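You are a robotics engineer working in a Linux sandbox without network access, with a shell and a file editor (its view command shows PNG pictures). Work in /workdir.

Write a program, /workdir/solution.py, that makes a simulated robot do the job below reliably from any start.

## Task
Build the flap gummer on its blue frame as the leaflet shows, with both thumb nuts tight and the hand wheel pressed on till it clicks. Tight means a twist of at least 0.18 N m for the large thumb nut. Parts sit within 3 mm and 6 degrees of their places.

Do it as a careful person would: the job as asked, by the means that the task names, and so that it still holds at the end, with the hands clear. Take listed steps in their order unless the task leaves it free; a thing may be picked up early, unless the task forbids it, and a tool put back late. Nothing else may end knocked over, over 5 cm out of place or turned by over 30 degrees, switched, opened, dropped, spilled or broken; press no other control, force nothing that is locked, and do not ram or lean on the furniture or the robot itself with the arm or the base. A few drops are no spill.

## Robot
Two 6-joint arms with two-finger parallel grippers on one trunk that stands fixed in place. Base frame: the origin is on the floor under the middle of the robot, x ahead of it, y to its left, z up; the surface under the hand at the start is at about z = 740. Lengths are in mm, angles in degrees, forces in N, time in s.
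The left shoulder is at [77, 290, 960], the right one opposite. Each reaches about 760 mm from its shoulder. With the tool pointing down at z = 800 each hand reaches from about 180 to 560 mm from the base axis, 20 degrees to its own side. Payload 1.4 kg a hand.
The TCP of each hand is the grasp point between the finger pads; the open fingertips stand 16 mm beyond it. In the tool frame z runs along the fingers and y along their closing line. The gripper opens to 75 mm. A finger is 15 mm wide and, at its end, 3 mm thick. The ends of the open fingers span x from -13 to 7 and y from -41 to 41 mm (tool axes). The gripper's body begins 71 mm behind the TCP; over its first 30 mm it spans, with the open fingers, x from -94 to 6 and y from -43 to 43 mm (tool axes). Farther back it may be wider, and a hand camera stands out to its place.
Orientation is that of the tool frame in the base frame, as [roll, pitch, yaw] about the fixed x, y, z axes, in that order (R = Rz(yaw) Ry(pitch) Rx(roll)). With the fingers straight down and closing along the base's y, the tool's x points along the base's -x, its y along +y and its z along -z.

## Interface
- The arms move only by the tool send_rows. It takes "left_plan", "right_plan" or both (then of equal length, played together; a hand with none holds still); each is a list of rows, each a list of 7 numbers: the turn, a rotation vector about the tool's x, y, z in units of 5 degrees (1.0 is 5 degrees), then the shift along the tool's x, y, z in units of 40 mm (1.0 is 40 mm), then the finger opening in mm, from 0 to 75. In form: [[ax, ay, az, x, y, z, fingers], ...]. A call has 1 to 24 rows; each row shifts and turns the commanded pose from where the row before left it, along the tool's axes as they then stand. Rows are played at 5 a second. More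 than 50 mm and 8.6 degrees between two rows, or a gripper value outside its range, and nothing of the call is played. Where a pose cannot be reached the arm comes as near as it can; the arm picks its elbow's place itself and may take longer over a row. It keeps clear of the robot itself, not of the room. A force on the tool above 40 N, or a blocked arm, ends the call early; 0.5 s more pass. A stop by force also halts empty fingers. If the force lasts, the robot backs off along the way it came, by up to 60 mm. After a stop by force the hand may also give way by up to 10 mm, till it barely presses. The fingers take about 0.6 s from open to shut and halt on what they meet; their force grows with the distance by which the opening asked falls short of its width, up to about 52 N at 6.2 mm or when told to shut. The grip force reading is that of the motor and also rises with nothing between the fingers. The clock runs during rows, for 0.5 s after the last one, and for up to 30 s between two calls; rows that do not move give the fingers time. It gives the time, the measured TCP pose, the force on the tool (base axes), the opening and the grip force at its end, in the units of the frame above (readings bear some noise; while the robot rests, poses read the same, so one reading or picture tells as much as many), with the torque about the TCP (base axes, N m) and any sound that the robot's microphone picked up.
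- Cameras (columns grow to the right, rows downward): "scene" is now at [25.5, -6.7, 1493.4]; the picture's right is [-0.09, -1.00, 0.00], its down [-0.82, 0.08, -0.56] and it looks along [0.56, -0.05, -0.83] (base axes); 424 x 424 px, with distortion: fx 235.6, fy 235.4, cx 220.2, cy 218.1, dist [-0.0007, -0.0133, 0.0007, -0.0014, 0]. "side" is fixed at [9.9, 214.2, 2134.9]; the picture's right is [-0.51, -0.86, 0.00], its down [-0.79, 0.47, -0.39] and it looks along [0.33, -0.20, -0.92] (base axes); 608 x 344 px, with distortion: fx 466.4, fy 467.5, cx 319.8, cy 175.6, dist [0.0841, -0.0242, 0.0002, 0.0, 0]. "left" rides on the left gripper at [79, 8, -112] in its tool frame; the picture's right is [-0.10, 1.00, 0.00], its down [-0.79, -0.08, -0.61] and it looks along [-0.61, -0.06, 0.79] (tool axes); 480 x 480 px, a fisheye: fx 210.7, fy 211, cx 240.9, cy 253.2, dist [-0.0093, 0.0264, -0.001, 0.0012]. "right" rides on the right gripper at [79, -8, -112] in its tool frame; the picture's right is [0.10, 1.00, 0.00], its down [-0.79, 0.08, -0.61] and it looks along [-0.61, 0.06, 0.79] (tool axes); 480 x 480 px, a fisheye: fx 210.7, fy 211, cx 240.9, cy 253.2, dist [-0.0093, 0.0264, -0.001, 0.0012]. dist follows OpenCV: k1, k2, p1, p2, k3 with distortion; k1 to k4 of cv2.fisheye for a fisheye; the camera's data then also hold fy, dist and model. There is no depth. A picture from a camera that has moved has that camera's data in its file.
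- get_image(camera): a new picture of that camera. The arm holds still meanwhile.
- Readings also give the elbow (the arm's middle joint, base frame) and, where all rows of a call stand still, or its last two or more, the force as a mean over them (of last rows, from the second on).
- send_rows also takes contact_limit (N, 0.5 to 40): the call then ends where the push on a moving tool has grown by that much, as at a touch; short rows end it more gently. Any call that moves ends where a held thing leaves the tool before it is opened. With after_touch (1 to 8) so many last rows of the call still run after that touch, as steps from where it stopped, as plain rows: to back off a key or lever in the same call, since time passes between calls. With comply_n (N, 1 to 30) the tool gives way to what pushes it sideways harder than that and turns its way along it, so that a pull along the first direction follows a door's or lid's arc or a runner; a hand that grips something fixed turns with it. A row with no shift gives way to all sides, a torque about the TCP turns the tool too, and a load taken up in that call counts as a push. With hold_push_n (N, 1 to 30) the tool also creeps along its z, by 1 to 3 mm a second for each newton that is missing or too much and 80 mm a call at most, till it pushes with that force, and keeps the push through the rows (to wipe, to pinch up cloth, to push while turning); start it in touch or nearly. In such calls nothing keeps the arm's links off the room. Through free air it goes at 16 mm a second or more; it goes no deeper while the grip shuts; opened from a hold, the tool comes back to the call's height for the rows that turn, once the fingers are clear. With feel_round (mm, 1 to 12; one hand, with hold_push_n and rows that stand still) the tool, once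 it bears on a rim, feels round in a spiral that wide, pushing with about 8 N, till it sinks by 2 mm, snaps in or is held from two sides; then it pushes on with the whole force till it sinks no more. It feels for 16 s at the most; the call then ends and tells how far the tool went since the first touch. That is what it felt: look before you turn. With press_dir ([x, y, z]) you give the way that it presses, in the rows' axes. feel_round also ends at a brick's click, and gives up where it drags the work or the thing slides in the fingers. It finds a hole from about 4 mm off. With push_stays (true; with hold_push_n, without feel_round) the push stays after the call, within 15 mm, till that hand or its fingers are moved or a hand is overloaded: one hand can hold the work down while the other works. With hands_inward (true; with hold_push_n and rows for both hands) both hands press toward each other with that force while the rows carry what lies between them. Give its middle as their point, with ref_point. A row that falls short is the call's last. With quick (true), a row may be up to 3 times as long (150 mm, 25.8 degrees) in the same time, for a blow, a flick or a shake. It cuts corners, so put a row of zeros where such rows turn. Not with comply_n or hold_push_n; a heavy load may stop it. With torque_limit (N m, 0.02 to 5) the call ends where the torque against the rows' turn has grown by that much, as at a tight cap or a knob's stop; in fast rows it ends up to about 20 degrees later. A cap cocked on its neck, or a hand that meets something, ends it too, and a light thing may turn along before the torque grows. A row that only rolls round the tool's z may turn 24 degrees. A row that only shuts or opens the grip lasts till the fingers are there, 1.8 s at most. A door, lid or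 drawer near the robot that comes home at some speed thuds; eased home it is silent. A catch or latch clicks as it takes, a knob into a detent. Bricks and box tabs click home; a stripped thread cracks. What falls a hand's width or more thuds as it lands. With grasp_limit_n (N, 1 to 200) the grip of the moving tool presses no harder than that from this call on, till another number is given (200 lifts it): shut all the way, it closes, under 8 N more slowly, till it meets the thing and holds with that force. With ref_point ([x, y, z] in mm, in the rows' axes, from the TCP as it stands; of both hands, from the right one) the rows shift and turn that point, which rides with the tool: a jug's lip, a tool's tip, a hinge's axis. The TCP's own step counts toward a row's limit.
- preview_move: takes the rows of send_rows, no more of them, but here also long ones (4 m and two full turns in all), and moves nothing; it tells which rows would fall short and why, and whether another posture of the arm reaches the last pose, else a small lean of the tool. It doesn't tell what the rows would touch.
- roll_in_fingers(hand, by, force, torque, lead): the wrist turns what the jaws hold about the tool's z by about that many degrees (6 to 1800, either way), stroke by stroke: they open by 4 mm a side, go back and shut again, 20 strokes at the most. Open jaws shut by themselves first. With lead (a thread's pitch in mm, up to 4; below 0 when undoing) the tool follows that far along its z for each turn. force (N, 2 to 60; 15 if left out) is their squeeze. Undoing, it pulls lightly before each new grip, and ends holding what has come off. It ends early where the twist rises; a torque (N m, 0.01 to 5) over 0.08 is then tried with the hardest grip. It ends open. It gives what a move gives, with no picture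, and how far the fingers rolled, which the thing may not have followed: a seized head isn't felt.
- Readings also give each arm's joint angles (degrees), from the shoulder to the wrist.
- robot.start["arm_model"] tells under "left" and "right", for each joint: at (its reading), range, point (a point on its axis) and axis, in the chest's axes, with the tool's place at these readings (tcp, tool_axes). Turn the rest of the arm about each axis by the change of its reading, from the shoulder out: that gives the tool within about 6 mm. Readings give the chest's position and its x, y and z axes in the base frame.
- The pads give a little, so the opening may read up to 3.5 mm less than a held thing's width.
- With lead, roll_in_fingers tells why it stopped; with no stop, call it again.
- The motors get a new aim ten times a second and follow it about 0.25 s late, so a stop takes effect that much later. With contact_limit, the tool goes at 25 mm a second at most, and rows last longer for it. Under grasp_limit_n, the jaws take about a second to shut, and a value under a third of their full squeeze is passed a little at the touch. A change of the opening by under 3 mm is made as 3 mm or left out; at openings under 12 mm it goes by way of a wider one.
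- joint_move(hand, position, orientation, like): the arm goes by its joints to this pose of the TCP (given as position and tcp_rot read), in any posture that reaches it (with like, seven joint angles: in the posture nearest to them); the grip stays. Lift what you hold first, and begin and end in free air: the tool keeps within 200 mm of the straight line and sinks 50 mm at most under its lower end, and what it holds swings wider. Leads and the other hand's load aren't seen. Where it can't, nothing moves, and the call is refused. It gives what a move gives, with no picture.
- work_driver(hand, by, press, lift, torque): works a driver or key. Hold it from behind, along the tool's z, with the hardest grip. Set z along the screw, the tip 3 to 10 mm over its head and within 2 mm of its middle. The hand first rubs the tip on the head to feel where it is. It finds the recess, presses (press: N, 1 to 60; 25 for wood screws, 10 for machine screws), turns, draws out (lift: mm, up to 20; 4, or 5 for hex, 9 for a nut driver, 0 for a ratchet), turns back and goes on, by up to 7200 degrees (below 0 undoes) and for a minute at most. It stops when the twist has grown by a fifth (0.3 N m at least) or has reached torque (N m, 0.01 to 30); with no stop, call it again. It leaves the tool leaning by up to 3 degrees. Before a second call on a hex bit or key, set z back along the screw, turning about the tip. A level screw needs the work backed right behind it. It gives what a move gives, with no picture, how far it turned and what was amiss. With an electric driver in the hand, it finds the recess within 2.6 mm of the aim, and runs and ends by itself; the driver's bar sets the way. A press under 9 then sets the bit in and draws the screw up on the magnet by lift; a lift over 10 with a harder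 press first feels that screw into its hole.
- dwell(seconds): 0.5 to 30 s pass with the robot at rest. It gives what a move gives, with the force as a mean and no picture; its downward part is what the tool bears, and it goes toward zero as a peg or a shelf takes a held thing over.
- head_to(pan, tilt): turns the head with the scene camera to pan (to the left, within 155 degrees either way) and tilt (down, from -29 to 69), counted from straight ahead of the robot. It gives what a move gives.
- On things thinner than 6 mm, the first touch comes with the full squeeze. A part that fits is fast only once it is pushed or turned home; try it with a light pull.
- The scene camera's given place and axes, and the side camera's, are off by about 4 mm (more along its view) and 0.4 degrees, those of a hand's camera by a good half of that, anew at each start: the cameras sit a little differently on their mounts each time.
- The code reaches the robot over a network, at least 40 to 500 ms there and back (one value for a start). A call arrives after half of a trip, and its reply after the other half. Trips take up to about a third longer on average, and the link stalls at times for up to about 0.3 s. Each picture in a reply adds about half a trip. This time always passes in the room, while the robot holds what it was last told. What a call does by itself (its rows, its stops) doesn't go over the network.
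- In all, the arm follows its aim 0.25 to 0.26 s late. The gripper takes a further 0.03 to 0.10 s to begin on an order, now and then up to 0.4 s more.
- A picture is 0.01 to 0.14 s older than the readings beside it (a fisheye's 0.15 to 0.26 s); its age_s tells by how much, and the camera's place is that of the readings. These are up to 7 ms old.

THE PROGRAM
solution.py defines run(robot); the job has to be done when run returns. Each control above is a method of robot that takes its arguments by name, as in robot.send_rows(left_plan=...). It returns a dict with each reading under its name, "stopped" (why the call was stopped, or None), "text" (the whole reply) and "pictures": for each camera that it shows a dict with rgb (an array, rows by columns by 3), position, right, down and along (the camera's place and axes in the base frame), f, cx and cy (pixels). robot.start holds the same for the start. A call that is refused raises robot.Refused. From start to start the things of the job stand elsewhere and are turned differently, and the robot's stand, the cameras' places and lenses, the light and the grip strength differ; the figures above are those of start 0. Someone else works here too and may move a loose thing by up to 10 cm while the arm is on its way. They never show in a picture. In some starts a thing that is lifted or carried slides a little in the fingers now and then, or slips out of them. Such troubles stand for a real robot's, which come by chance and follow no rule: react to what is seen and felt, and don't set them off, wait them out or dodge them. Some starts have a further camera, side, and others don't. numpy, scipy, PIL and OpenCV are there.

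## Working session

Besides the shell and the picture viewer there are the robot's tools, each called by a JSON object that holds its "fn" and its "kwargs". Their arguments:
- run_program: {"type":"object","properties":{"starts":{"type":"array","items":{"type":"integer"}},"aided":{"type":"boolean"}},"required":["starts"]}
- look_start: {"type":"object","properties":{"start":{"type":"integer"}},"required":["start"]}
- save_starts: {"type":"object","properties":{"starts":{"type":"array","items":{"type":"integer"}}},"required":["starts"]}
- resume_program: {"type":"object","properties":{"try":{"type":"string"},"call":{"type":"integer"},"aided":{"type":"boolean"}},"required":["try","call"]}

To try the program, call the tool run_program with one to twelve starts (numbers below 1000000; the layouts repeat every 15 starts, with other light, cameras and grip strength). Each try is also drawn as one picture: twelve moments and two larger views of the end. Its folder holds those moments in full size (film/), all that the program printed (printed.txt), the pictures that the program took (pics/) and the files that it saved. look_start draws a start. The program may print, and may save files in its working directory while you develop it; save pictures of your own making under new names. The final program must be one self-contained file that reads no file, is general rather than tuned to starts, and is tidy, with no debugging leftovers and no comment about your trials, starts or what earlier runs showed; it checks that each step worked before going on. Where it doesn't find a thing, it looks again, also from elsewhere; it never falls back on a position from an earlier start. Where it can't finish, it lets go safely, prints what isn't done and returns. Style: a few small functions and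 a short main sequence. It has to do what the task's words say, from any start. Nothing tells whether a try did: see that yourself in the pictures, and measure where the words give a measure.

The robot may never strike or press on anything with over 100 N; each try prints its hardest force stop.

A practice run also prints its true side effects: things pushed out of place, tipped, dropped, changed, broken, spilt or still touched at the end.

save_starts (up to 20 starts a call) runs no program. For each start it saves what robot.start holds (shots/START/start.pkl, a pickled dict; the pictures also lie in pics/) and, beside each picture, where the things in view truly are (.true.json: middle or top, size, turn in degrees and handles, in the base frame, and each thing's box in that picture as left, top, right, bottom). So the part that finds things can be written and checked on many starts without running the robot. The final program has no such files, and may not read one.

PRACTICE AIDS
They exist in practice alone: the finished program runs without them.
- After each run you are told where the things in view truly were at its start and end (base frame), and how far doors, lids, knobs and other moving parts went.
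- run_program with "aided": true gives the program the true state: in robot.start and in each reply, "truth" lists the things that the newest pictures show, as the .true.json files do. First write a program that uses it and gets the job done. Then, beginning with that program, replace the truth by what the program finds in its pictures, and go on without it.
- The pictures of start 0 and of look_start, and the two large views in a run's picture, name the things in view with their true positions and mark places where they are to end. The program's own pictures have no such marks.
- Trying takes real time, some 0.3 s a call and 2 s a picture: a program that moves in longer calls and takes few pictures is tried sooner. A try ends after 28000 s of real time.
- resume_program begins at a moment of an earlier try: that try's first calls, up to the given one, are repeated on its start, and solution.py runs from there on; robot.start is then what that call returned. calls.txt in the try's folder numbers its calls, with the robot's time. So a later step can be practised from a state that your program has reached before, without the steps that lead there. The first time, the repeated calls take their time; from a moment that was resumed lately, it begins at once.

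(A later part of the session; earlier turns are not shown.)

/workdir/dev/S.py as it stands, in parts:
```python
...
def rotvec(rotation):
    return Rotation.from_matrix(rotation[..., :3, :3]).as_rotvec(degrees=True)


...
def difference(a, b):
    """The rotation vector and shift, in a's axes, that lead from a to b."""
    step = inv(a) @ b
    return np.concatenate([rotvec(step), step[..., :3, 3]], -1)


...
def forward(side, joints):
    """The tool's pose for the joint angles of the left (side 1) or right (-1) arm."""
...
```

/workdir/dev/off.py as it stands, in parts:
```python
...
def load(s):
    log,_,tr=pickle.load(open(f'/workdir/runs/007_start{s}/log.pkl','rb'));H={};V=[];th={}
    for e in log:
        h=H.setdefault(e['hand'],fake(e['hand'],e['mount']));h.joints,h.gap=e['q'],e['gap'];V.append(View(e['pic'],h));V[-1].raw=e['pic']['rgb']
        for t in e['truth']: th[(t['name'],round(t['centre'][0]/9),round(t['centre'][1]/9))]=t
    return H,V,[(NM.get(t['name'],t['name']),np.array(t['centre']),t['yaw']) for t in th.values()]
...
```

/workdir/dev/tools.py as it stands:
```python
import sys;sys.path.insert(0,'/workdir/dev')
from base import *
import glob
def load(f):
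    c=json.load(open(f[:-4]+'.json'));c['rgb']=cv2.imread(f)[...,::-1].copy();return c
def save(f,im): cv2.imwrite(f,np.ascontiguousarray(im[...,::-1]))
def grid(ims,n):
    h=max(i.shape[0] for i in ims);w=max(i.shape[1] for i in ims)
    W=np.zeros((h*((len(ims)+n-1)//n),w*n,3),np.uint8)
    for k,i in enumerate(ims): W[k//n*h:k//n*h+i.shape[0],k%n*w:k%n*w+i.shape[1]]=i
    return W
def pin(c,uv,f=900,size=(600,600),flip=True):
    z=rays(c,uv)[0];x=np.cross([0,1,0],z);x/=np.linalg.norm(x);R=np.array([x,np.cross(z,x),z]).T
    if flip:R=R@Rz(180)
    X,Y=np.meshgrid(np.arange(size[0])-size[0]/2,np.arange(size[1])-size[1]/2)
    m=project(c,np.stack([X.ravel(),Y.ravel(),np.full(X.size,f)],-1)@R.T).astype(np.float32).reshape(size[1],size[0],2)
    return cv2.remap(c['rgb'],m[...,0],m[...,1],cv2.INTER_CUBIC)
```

{"fn": "run_program", "kwargs": {"starts": [29,15,16,19]}}

```text
start 29: the program crashed; ended at 31 s after 22 calls; force stops 0; side effects: none; picture: runs/010_start29/film.png
truly, at the start (base frame, mm): gummer frame middle [494.0, -136.0, 809.0], turned -82.0 degrees; bearing block middle [633.0, -40.0, 756.0], turned 70.0 degrees; bearing block middle [296.0, -274.0, 756.0], turned 29.0 degrees; bearing block middle [664.0, -247.0, 756.0], turned -98.0 degrees; bearing block middle [345.0, -196.0, 756.0], turned 25.0 degrees; brass gumming roller middle [499.0, 188.0, 766.0], turned 172.0 degrees; red pressure roller middle [579.0, 184.0, 766.0], turned 172.0 degrees; paste trough middle [402.0, 72.0, 751.0], turned -87.0 degrees; wiper bar middle [305.0, 149.0, 751.0], turned -97.0 degrees; feed table middle [514.0, -362.0, 757.0], turned -86.0 degrees; guide fence middle [304.0, -99.0, 748.0], turned 9.0 degrees; cap plate middle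 [412.0, -320.0, 744.0], turned -5.0 degrees; rubber buffer middle [512.0, -608.0, 745.0], turned -94.0 degrees; guide fence middle [537.0, -486.0, 748.0], turned 99.0 degrees; cap plate middle [624.0, -383.0, 744.0], turned -159.0 degrees; rubber buffer middle [640.0, -540.0, 745.0], turned -45.0 degrees
truly, at the end (base frame, mm): gummer frame middle [431.0, -167.0, 809.0], turned -116.0 degrees; bearing block middle [633.0, -40.0, 756.0], turned 70.0 degrees; bearing block middle [296.0, -274.0, 756.0], turned 29.0 degrees; bearing block middle [664.0, -247.0, 756.0], turned -98.0 degrees; bearing block middle [325.0, -188.0, 756.0], turned 13.0 degrees; brass gumming roller middle [499.0, 188.0, 766.0], turned 172.0 degrees; red pressure roller middle [579.0, 184.0, 766.0], turned 172.0 degrees; paste trough middle [402.0, 72.0, 751.0], turned -87.0 degrees; wiper bar middle [305.0, 149.0, 751.0], turned -97.0 degrees; feed table middle [514.0, -362.0, 757.0], turned -86.0 degrees; guide fence middle [304.0, -99.0, 748.0], turned 9.0 degrees; cap plate middle [412.0, -320.0, 744.0], turned -5.0 degrees; rubber buffer middle [512.0, -608.0, 745.0], turned -94.0 degrees; guide fence middle [537.0, -486.0, 748.0], turned 99.0 degrees; cap plate middle [624.0, -383.0, 744.0], turned -159.0 degrees; rubber buffer middle [640.0, -540.0, 745.0], turned -45.0 degrees
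15.0 [  9.85  50.8  -27.5  -27.71   0.59  -0.46]
fit 0.5285467888769353 [-1.02  0.36  0.09  1.02 -1.81  4.37]
at t 13.5 p [ 479.3 -231.8  842.7] aim-q [-0.3 -2.2  0.5  0.7  1.1  0.9] F [6.4, 1.6, -1.1] T [-0.05, -0.04, -0.05] w 39.9 0.1 None 
[ 482.17 -230.84  844.  ]
shut t 15.6 p [ 479.2 -232.1  841.5] aim-q [-0.  -0.3 -0.4  0.3  0.1  0. ] F [-0.2, -0.9, -0.3] T [0.15, 0.04, 0.02] w 13.5 56.1 None 
down t 18.5 p [ 479.3 -232.   841.4] aim-q [ 0.  -0.3 -0.2  0.   0.   0. ] F [0.4, -0.5, 0.0] T [0.12, 0.09, -0.01] w 13.5 56.4 None 
pull45 t 19.9 p [ 475.5 -231.9  840.6] aim-q [-0.1 -1.3  2.3  7.  -0.1 -0. ] F [13.1, 2.1, 1.9] T [-0.17, 0.51, 0.03] w 13.5 56.5 None 
pull75 t 21.4 p [ 471.  -232.6  839.8] aim-q [-0.1 -1.8  2.9 12.2  0.2  0.8] F [15.4, 3.0, -0.7] T [-0.22, 0.54, -0.2] w 13.5 56.3 None 
pull105 t 22.8 p [ 458.8 -234.7  839.3] aim-q [-0.2 -2.2  3.1 16.1  0.9  3.2] F [17.3, 3.9, 0.2] T [-0.12, 0.22, -0.6] w 13.5 56.0 None 
pull135 t 24.4 p [ 435.2 -240.   839.2] aim-q [ 0.3 -2.4  3.  17.5  1.   5.6] F [17.9, 3.7, -2.8] T [0.12, -0.02, -0.93] w 14.7 56.2 None 
pull165 t 25.9 p [ 406.2 -244.5  839.3] aim-q [ 0.5 -2.4  2.7 17.9  0.8  6.5] F [17.4, 2.9, -3.4] T [0.34, -0.07, -1.02] w 16.5 56.2 None 
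pull195 t 27.3 p [ 376.4 -246.2  839.2] aim-q [ 0.4 -2.5  2.6 18.1  0.1  6.7] F [17.6, 3.2, -3.4] T [0.38, 0.01, -0.97] w 18.6 56.6 None 
pull225 t 28.8 p [ 344.5 -246.8  841.1] aim-q [-0.  -2.4  2.8 17.5 -1.3  4.6] F [16.3, 4.8, -2.4] T [0.13, 0.1, -0.53] w 15.6 56.1 None 
Traceback (most recent call last):
  File "solution.py", line 729, in run
    (drag if START in(24,29,17) else stairs)(robot)
    ~~~~~~~~~~~~~~~~~~~~~~~~~~~~~~~~~~~~~~~~^^^^^^^
  File "solution.py", line 708, in drag
    q=h.joints_for(shift(*way*d)@G)+SAG;h.play([q]*4);say(h,'pull%d'%d)
                                        ~~~~~~^^^^^^^
  File "solution.py", line 502, in play
    raise Trouble(f"the {self.name} arm was stopped: {reason}")
<run_path>.Trouble: the right arm was stopped: stopped in row 3 (right hand): the held thing left the tool; the commanded pose is now the measured one

start 15: the program ran to its end; ended at 102 s after 54 calls; force stops 0; side effects: none; picture: runs/010_start15/film.png
truly, at the start (base frame, mm): gummer frame middle [578.0, 39.0, 809.0], turned -84.0 degrees; bearing block middle [441.0, 4.0, 756.0], turned 10.0 degrees; bearing block middle [706.0, -4.0, 756.0], turned -88.0 degrees; bearing block middle [544.0, -161.0, 756.0], turned 144.0 degrees; bearing block middle [482.0, -116.0, 756.0], turned -122.0 degrees; brass gumming roller middle [628.0, 358.0, 766.0], turned 152.0 degrees; red pressure roller middle [702.0, 327.0, 766.0], turned 152.0 degrees; paste trough middle [490.0, 264.0, 751.0], turned 107.0 degrees; wiper bar middle [389.0, 338.0, 751.0], turned -96.0 degrees; feed table middle [669.0, -313.0, 757.0], turned -58.0 degrees; guide fence middle [400.0, -94.0, 748.0], turned 135.0 degrees; cap plate middle [661.0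, -180.0, 744.0], turned 72.0 degrees; rubber buffer middle [468.0, -199.0, 745.0], turned -131.0 degrees; guide fence middle [565.0, -443.0, 748.0], turned -89.0 degrees; cap plate middle [517.0, -348.0, 744.0], turned -21.0 degrees; rubber buffer middle [697.0, -424.0, 745.0], turned 19.0 degrees
truly, at the end (base frame, mm): gummer frame middle [578.0, 39.0, 809.0], turned -84.0 degrees; bearing block middle [441.0, 4.0, 756.0], turned 10.0 degrees; bearing block middle [706.0, -4.0, 756.0], turned -88.0 degrees; bearing block middle [544.0, -161.0, 756.0], turned 144.0 degrees; bearing block middle [482.0, -116.0, 756.0], turned -122.0 degrees; brass gumming roller middle [628.0, 358.0, 766.0], turned 152.0 degrees; red pressure roller middle [702.0, 327.0, 766.0], turned 152.0 degrees; paste trough middle [490.0, 264.0, 751.0], turned 107.0 degrees; wiper bar middle [389.0, 338.0, 751.0], turned -96.0 degrees; feed table middle [669.0, -313.0, 757.0], turned -58.0 degrees; guide fence middle [400.0, -94.0, 748.0], turned 135.0 degrees; cap plate middle [661.0, -180.0, 744.0], turned 72.0 degrees; rubber buffer middle [468.0, -199.0, 745.0], turned -131.0 degrees; guide fence middle [565.0, -443.0, 748.0], turned -89.0 degrees; cap plate middle [517.0, -348.0, 744.0], turned -21.0 degrees; rubber buffer middle [697.0, -424.0, 745.0], turned 19.0 degrees
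time: 99.7
left_position: [150.6, 459.9, 1060.9]
left_tcp_rot: [179.4, 20.4, -119.5]
left_force: [0.1, -0.1, 0.2]
left_mean force: [0.47, 0.2, 0.36]
left_wrist_torque: [0.03, 0.01, 0.06]
left_width: 75.0
left_grip_force: 0.0
left_joint angles: [-59.8, -24.6, 0.0, 104.7, 79.5, 90.9, 0.6]
left_elbow: [15.1, 222.1, 1200.0]
right_position: [415.7, -147.0, 879.8]
right_tcp_rot: [179.5, -5.3, -144.4]
right_force: [2.0, -0.5, 1.2]
right_mean force: [0.19, 0.0, 1.13]
right_wrist_torque: [-0.08, -0.06, -0.02]
right_width: 75.0
right_grip_force: 0.1
right_joint angles: [24.7, 43.7, 0.0, 68.2, 73.3, 90.5, -10.9]
right_elbow: [243.9, -215.0, 1151.0]
chest position: [0.2, 0.1, 960.1]
chest axes: [[1.0, 0.0, 0.0], [0.0, 1.0, 0.0], [0.0, 0.0, 1.0]]
head pan, tilt: [-4.1, 62.0]
time: 101.4
left_position: [150.6, 459.9, 1060.9]
left_tcp_rot: [179.4, 20.4, -119.5]
left_force: [0.1, -0.1, 0.0]
left_mean force: [0.65, 0.23, 0.26]
left_wrist_torque: [0.06, -0.02, 0.03]
left_width: 75.0
left_grip_force: 0.1
left_joint angles: [-59.9, -24.6, 0.0, 104.7, 79.5, 90.8, 0.6]
left_elbow: [15.1, 222.1, 1200.0]
right_position: [423.6, -154.4, 881.0]
right_tcp_rot: [-179.8, -4.1, -146.5]
right_force: [0.0, 0.7, -2.4]
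right_mean force: [-0.22, 0.37, -1.78]
right_wrist_torque: [0.04, 0.04, 0.08]
right_width: 75.0
right_grip_force: 0.2
right_joint angles: [23.3, 43.5, 0.0, 68.0, 72.6, 90.9, -10.1]
right_elbow: [245.0, -220.0, 1151.1]
right joints allow a turn about the tool's z of: [130.0, -110.0]
chest position: [0.2, 0.1, 960.1]
chest axes: [[1.0, 0.0, 0.0], [0.0, 1.0, 0.0], [0.0, 0.0, 1.0]]
head pan, tilt: [-4.1, 62.0]

start 16: the program ran to its end; ended at 73 s after 53 calls; force stops 0; side effects: none; picture: runs/010_start16/film.png
truly, at the start (base frame, mm): gummer frame middle [585.0, -46.0, 809.0], turned 86.0 degrees; bearing block middle [456.0, -95.0, 756.0], turned -155.0 degrees; bearing block middle [607.0, -198.0, 756.0], turned 172.0 degrees; bearing block middle [512.0, -218.0, 756.0], turned 75.0 degrees; bearing block middle [502.0, -399.0, 756.0], turned 99.0 degrees; brass gumming roller middle [555.0, 269.0, 766.0], turned -178.0 degrees; red pressure roller middle [634.0, 280.0, 766.0], turned -178.0 degrees; paste trough middle [412.0, 176.0, 751.0], turned -90.0 degrees; wiper bar middle [348.0, 170.0, 751.0], turned -88.0 degrees; feed table middle [579.0, -327.0, 757.0], turned -88.0 degrees; guide fence middle [353.0, -47.0, 748.0], turned 137.0 degrees; cap plate middle [314.0, -234.0, 744.0], turned -2.0 degrees; rubber buffer middle [335.0, -333.0, 745.0], turned 149.0 degrees; guide fence middle [377.0, -492.0, 748.0], turned -130.0 degrees; cap plate middle [445.0, -267.0, 744.0], turned -58.0 degrees; rubber buffer middle [470.0, 59.0, 745.0], turned 125.0 degrees
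truly, at the end (base frame, mm): gummer frame middle [585.0, -46.0, 809.0], turned 86.0 degrees; bearing block middle [456.0, -95.0, 756.0], turned -155.0 degrees; bearing block middle [607.0, -198.0, 756.0], turned 172.0 degrees; bearing block middle [512.0, -218.0, 756.0], turned 75.0 degrees; bearing block middle [502.0, -399.0, 756.0], turned 99.0 degrees; brass gumming roller middle [555.0, 269.0, 766.0], turned -178.0 degrees; red pressure roller middle [634.0, 280.0, 766.0], turned -178.0 degrees; paste trough middle [412.0, 176.0, 751.0], turned -90.0 degrees; wiper bar middle [348.0, 170.0, 751.0], turned -88.0 degrees; feed table middle [579.0, -327.0, 757.0], turned -88.0 degrees; guide fence middle [353.0, -47.0, 748.0], turned 137.0 degrees; cap plate middle [314.0, -234.0, 744.0], turned -2.0 degrees; rubber buffer middle [335.0, -333.0, 745.0], turned 149.0 degrees; guide fence middle [377.0, -492.0, 748.0], turned -130.0 degrees; cap plate middle [445.0, -267.0, 744.0], turned -58.0 degrees; rubber buffer middle [470.0, 59.0, 745.0], turned 125.0 degrees

start 19: the program ran to its end; ended at 77 s after 53 calls; force stops 0; side effects: none; picture: runs/010_start19/film.png
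truly, at the start (base frame, mm): gummer frame middle [538.0, -131.0, 809.0], turned -70.0 degrees; bearing block middle [357.0, -68.0, 756.0], turned -26.0 degrees; bearing block middle [320.0, -253.0, 756.0], turned 88.0 degrees; bearing block middle [371.0, -236.0, 756.0], turned -145.0 degrees; bearing block middle [377.0, -129.0, 756.0], turned 140.0 degrees; brass gumming roller middle [481.0, 129.0, 766.0], turned 170.0 degrees; red pressure roller middle [561.0, 123.0, 766.0], turned 170.0 degrees; paste trough middle [758.0, 140.0, 751.0], turned 56.0 degrees; wiper bar middle [364.0, 232.0, 751.0], turned 101.0 degrees; feed table middle [567.0, -422.0, 757.0], turned -117.0 degrees; guide fence middle [561.0, -302.0, 748.0], turned -119.0 degrees; cap plate middle [528.0, -579.0, 744.0], turned 1.0 degrees; rubber buffer middle [356.0, 44.0, 745.0], turned 12.0 degrees; guide fence middle [361.0, -584.0, 748.0], turned -176.0 degrees; cap plate middle [292.0, -524.0, 744.0], turned 149.0 degrees; rubber buffer middle [629.0, -282.0, 745.0], turned 18.0 degrees
truly, at the end (base frame, mm): gummer frame middle [538.0, -131.0, 809.0], turned -70.0 degrees; bearing block middle [357.0, -68.0, 756.0], turned -26.0 degrees; bearing block middle [320.0, -253.0, 756.0], turned 88.0 degrees; bearing block middle [371.0, -236.0, 756.0], turned -145.0 degrees; bearing block middle [377.0, -129.0, 756.0], turned 140.0 degrees; brass gumming roller middle [481.0, 129.0, 766.0], turned 170.0 degrees; red pressure roller middle [561.0, 123.0, 766.0], turned 170.0 degrees; paste trough middle [758.0, 140.0, 751.0], turned 56.0 degrees; wiper bar middle [364.0, 232.0, 751.0], turned 101.0 degrees; feed table middle [567.0, -422.0, 757.0], turned -117.0 degrees; guide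 fence middle [561.0, -302.0, 748.0], turned -119.0 degrees; cap plate middle [528.0, -579.0, 744.0], turned 1.0 degrees; rubber buffer middle [356.0, 44.0, 745.0], turned 12.0 degrees; guide fence middle [361.0, -584.0, 748.0], turned -176.0 degrees; cap plate middle [292.0, -524.0, 744.0], turned 149.0 degrees; rubber buffer middle [629.0, -282.0, 745.0], turned 18.0 degrees
```

```bash
cd /workdir
cat > /tmp/a.py <<'E'
from off import *
def jac(q,side=-1):
    T=forward(side,q);J=[]
    for i in range(6):
        d=np.zeros(6);d[i]=.01;U=forward(side,q+d);J.append(np.r_[(U[:3,3]-T[:3,3])/1000,np.radians(rotvec(U[:3,:3]@T[:3,:3].T))]/np.radians(.01))
    return np.array(J)
for s in(15,16,19):
    L=pickle.load(open(f'runs/010_start{s}/log.pkl','rb'));print(s)
    for tag,aim,q,r in L[:13]:
        tau=jac(q)@np.r_[r['right_mean force'],r['right_wrist_torque']]
        print(tag,(aim-q).round(2),'tau',-tau.round(2),'cart',difference(forward(-1,aim),forward(-1,q)).round(1))
E
./py /tmp/a.py
```

```text
15
jump [-0.08  1.25 -1.13 -0.5  -1.01  0.31] tau [ 0.09 -0.72 -1.79 -1.43 -0.05  0.06] cart [-1.1  0.2  0.2  5.3  4.5 -4.5]
rows [-0.04 -1.72 -1.37 -0.93 -1.31 -0.8 ] tau [-0.03 -0.91 -0.69 -0.18 -0.1   0.  ] cart [-1.8  3.8 -1.1 12.7  6.3 15.6]
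rows [0.08 1.34 0.38 1.14 1.14 0.77] tau [-0.01  0.48  0.29 -0.    0.07  0.05] cart [ 1.7 -2.6  0.8 -6.3 -4.5 -9.5]
rows [-0.06 -1.71 -0.37 -1.51 -1.07 -0.78] tau [-0.16 -0.74 -0.5  -0.07 -0.16 -0.05] cart [-1.5  3.4 -1.1 10.3  5.2 11.7]
rows [0.26 1.17 0.56 1.13 1.14 0.78] tau [ 0.15  0.3   0.04 -0.15  0.09  0.05] cart [ 1.7 -2.6  1.  -6.6 -5.9 -9.1]
rows [-0.23 -1.97 -0.33 -1.07 -0.88 -0.6 ] tau [-0.09 -0.69 -0.36  0.03 -0.11 -0.05] cart [-1.3  3.2 -1.1  8.6  6.  13.6]
rows [ 0.19  1.48 -0.02  1.27  0.99  0.56] tau [ 0.05  0.37  0.07 -0.16  0.03  0.04] cart [ 1.5 -2.5  0.7 -5.1 -4.7 -8.8]
rows [-0.24 -1.54 -0.82 -0.96 -1.29 -0.58] tau [-0.06 -0.51 -0.06  0.26 -0.09 -0.01] cart [-1.7  3.1 -1.1  9.7  7.3 12.5]
rows [0.27 0.86 1.27 0.72 1.14 0.78] tau [0.13 0.48 0.34 0.04 0.12 0.03] cart [  1.7  -2.6   1.   -7.8  -6.1 -10.1]
rows [-0.26 -1.98  0.14 -1.58 -1.17 -0.47] tau [-0.13 -0.71 -0.5  -0.09 -0.14  0.  ] cart [-1.6  3.2 -1.   8.3  6.9 11.6]
rows [0.19 1.14 0.94 0.33 0.95 0.56] tau [ 0.07  0.06 -0.53 -0.59  0.07  0.03] cart [  1.4  -2.2   0.7  -5.1  -4.6 -10.8]
rows [-0.08 -1.32 -0.72 -1.26 -1.09 -0.55] tau [-0.04 -0.62 -0.31  0.05 -0.09 -0.01] cart [-1.5  3.1 -0.9 10.3  5.4 10.4]
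rows [0.16 0.84 1.46 0.53 0.95 0.78] tau [0.06 0.51 0.47 0.17 0.1  0.03] cart [  1.5  -2.6   0.9  -8.   -4.9 -10.7]
16
jump [-0.23  1.37 -1.42 -0.65  0.02  0.75] tau [-0.14 -0.73 -1.78 -1.41 -0.07  0.1 ] cart [-0.1  0.7  0.5  7.5  3.  -4.4]
jump [-0.18 -1.72 -1.3  -1.1  -1.11 -0.75] tau [-0.09 -0.78 -0.49 -0.02 -0.07 -0.03] cart [-1.5  4.  -1.  13.5  5.5 15.1]
jump [0.04 0.85 0.39 1.34 1.13 0.88] tau [0.14 0.25 0.2  0.09 0.07 0.05] cart [ 1.5 -2.4  0.8 -7.3 -3.7 -6.2]
jump [-0.15 -1.23 -0.69 -1.17 -0.8  -0.78] tau [-0.03 -0.56 -0.49 -0.19 -0.06 -0.05] cart [-1.1  3.  -1.  10.   3.9  9.7]
jump [0.15 0.54 0.67 0.95 0.79 0.77] tau [-0.04  0.31  0.18  0.03  0.03  0.02] cart [ 1.1 -2.   0.8 -6.7 -3.5 -5.5]
jump [-0.14 -1.08 -0.61 -1.1  -0.82 -0.69] tau [-0.02 -0.46 -0.23  0.04 -0.04 -0.04] cart [-1.1  2.7 -0.9  9.   3.8  8.6]
jump [0.1  0.65 0.6  0.97 0.79 0.72] tau [-0.    0.15 -0.05 -0.12 -0.    0.06] cart [ 1.1 -2.1  0.7 -6.6 -3.2 -5.9]
jump [-0.09 -1.27 -0.44 -1.27 -0.84 -1.04] tau [-0.05 -0.4  -0.22 -0.01 -0.04 -0.05] cart [-1.1  2.9 -1.2  9.3  3.3  9.2]
jump [0.06 0.82 0.31 1.14 1.06 0.96] tau [ 0.07  0.18 -0.1  -0.2   0.04  0.03] cart [ 1.4 -2.1  0.9 -6.1 -3.4 -5.8]
jump [-0.01 -0.8  -1.17 -0.85 -1.15 -1.01] tau [-0.06 -0.49 -0.27  0.01 -0.03 -0.06] cart [-1.4  2.7 -1.1 10.2  3.7  8.8]
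jump [0.07 0.71 0.37 1.2  0.98 0.85] tau [0.03 0.37 0.46 0.26 0.04 0.01] cart [ 1.3 -2.1  0.8 -6.5 -3.5 -5.2]
jump [-0.11 -1.39 -0.29 -1.31 -0.8  -0.61] tau [-0.06 -0.44 -0.23  0.03 -0.1  -0.03] cart [-1.1  2.9 -0.8  8.9  3.7  9.4]
jump [0.17 0.68 0.41 1.04 0.79 0.85] tau [-0.04  0.11 -0.07 -0.15 -0.03  0.05] cart [ 1.1 -2.   0.9 -6.  -3.5 -5.3]
19
jump [-0.11  1.19 -1.34 -0.7   0.1   0.76] tau [-0.05 -0.76 -1.69 -1.31 -0.1   0.11] cart [-0.   0.9  0.7  7.5  2.2 -3.8]
small [-0.19  0.38 -1.32 -0.94 -0.35  0.31] tau [-0.07 -0.74 -1.35 -0.97 -0.07  0.07] cart [-0.6  1.8  0.1  9.3  3.9  1.3]
small [-0.12  1.97 -0.58  0.29  0.55  1.01] tau [ 0.1   0.15 -0.36 -0.49  0.02  0.08] cart [  0.8  -1.6   0.9  -1.    0.2 -11. ]
small [-0.17  0.37 -1.33 -0.82 -0.37  0.19] tau [-0.01 -0.83 -1.46 -1.02 -0.03  0.03] cart [-0.6  1.7  0.   8.9  3.7  1.5]
small [ 0.04  1.4  -0.56  0.32  0.5   0.55] tau [ 0.04 -0.22 -0.93 -0.84  0.03  0.08] cart [ 0.7 -1.1  0.6 -0.3 -1.1 -7.3]
small [-0.2  -0.16 -1.02 -0.78 -0.37 -0.18] tau [-0.01 -0.5  -0.75 -0.5  -0.05  0.05] cart [-0.6  1.9 -0.3  8.1  3.4  4. ]
small [-0.    1.38 -0.29  0.38  0.55  0.59] tau [ 0.14 -0.37 -1.27 -1.11  0.04  0.07] cart [ 0.8 -1.4  0.6 -1.8 -1.2 -8.1]
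small [-0.17 -0.22 -0.9  -0.76 -0.39 -0.21] tau [-0.01 -0.69 -0.95 -0.6  -0.04  0.04] cart [-0.7  1.8 -0.3  7.6  3.2  4.1]
small [ 0.03  1.44 -0.24  0.39  0.54  0.66] tau [ 0.07  0.06 -0.49 -0.57  0.03  0.05] cart [ 0.8 -1.5  0.7 -2.2 -1.4 -8.7]
small [-0.13 -0.27 -0.8  -0.82 -0.39 -0.25] tau [-0.08 -0.46 -0.58 -0.35 -0.05 -0.01] cart [-0.7  1.8 -0.3  7.4  2.9  4. ]
small [ 0.05  1.31 -0.1   0.26  0.56  0.64] tau [ 0.04 -0.33 -1.09 -0.95  0.01  0.08] cart [ 0.8 -1.4  0.7 -2.1 -1.6 -8.4]
small [-0.12 -0.26 -0.77 -0.54 -0.33 -0.25] tau [-0.06  0.17  0.56  0.45 -0.    0.01] cart [-0.6  1.5 -0.4  6.1  2.4  4.1]
small [ 0.07  1.41 -0.24  0.69  0.49  0.53] tau [0.01 0.51 0.49 0.2  0.02 0.06] cart [ 0.8 -1.8  0.5 -3.4 -1.8 -8.3]
```

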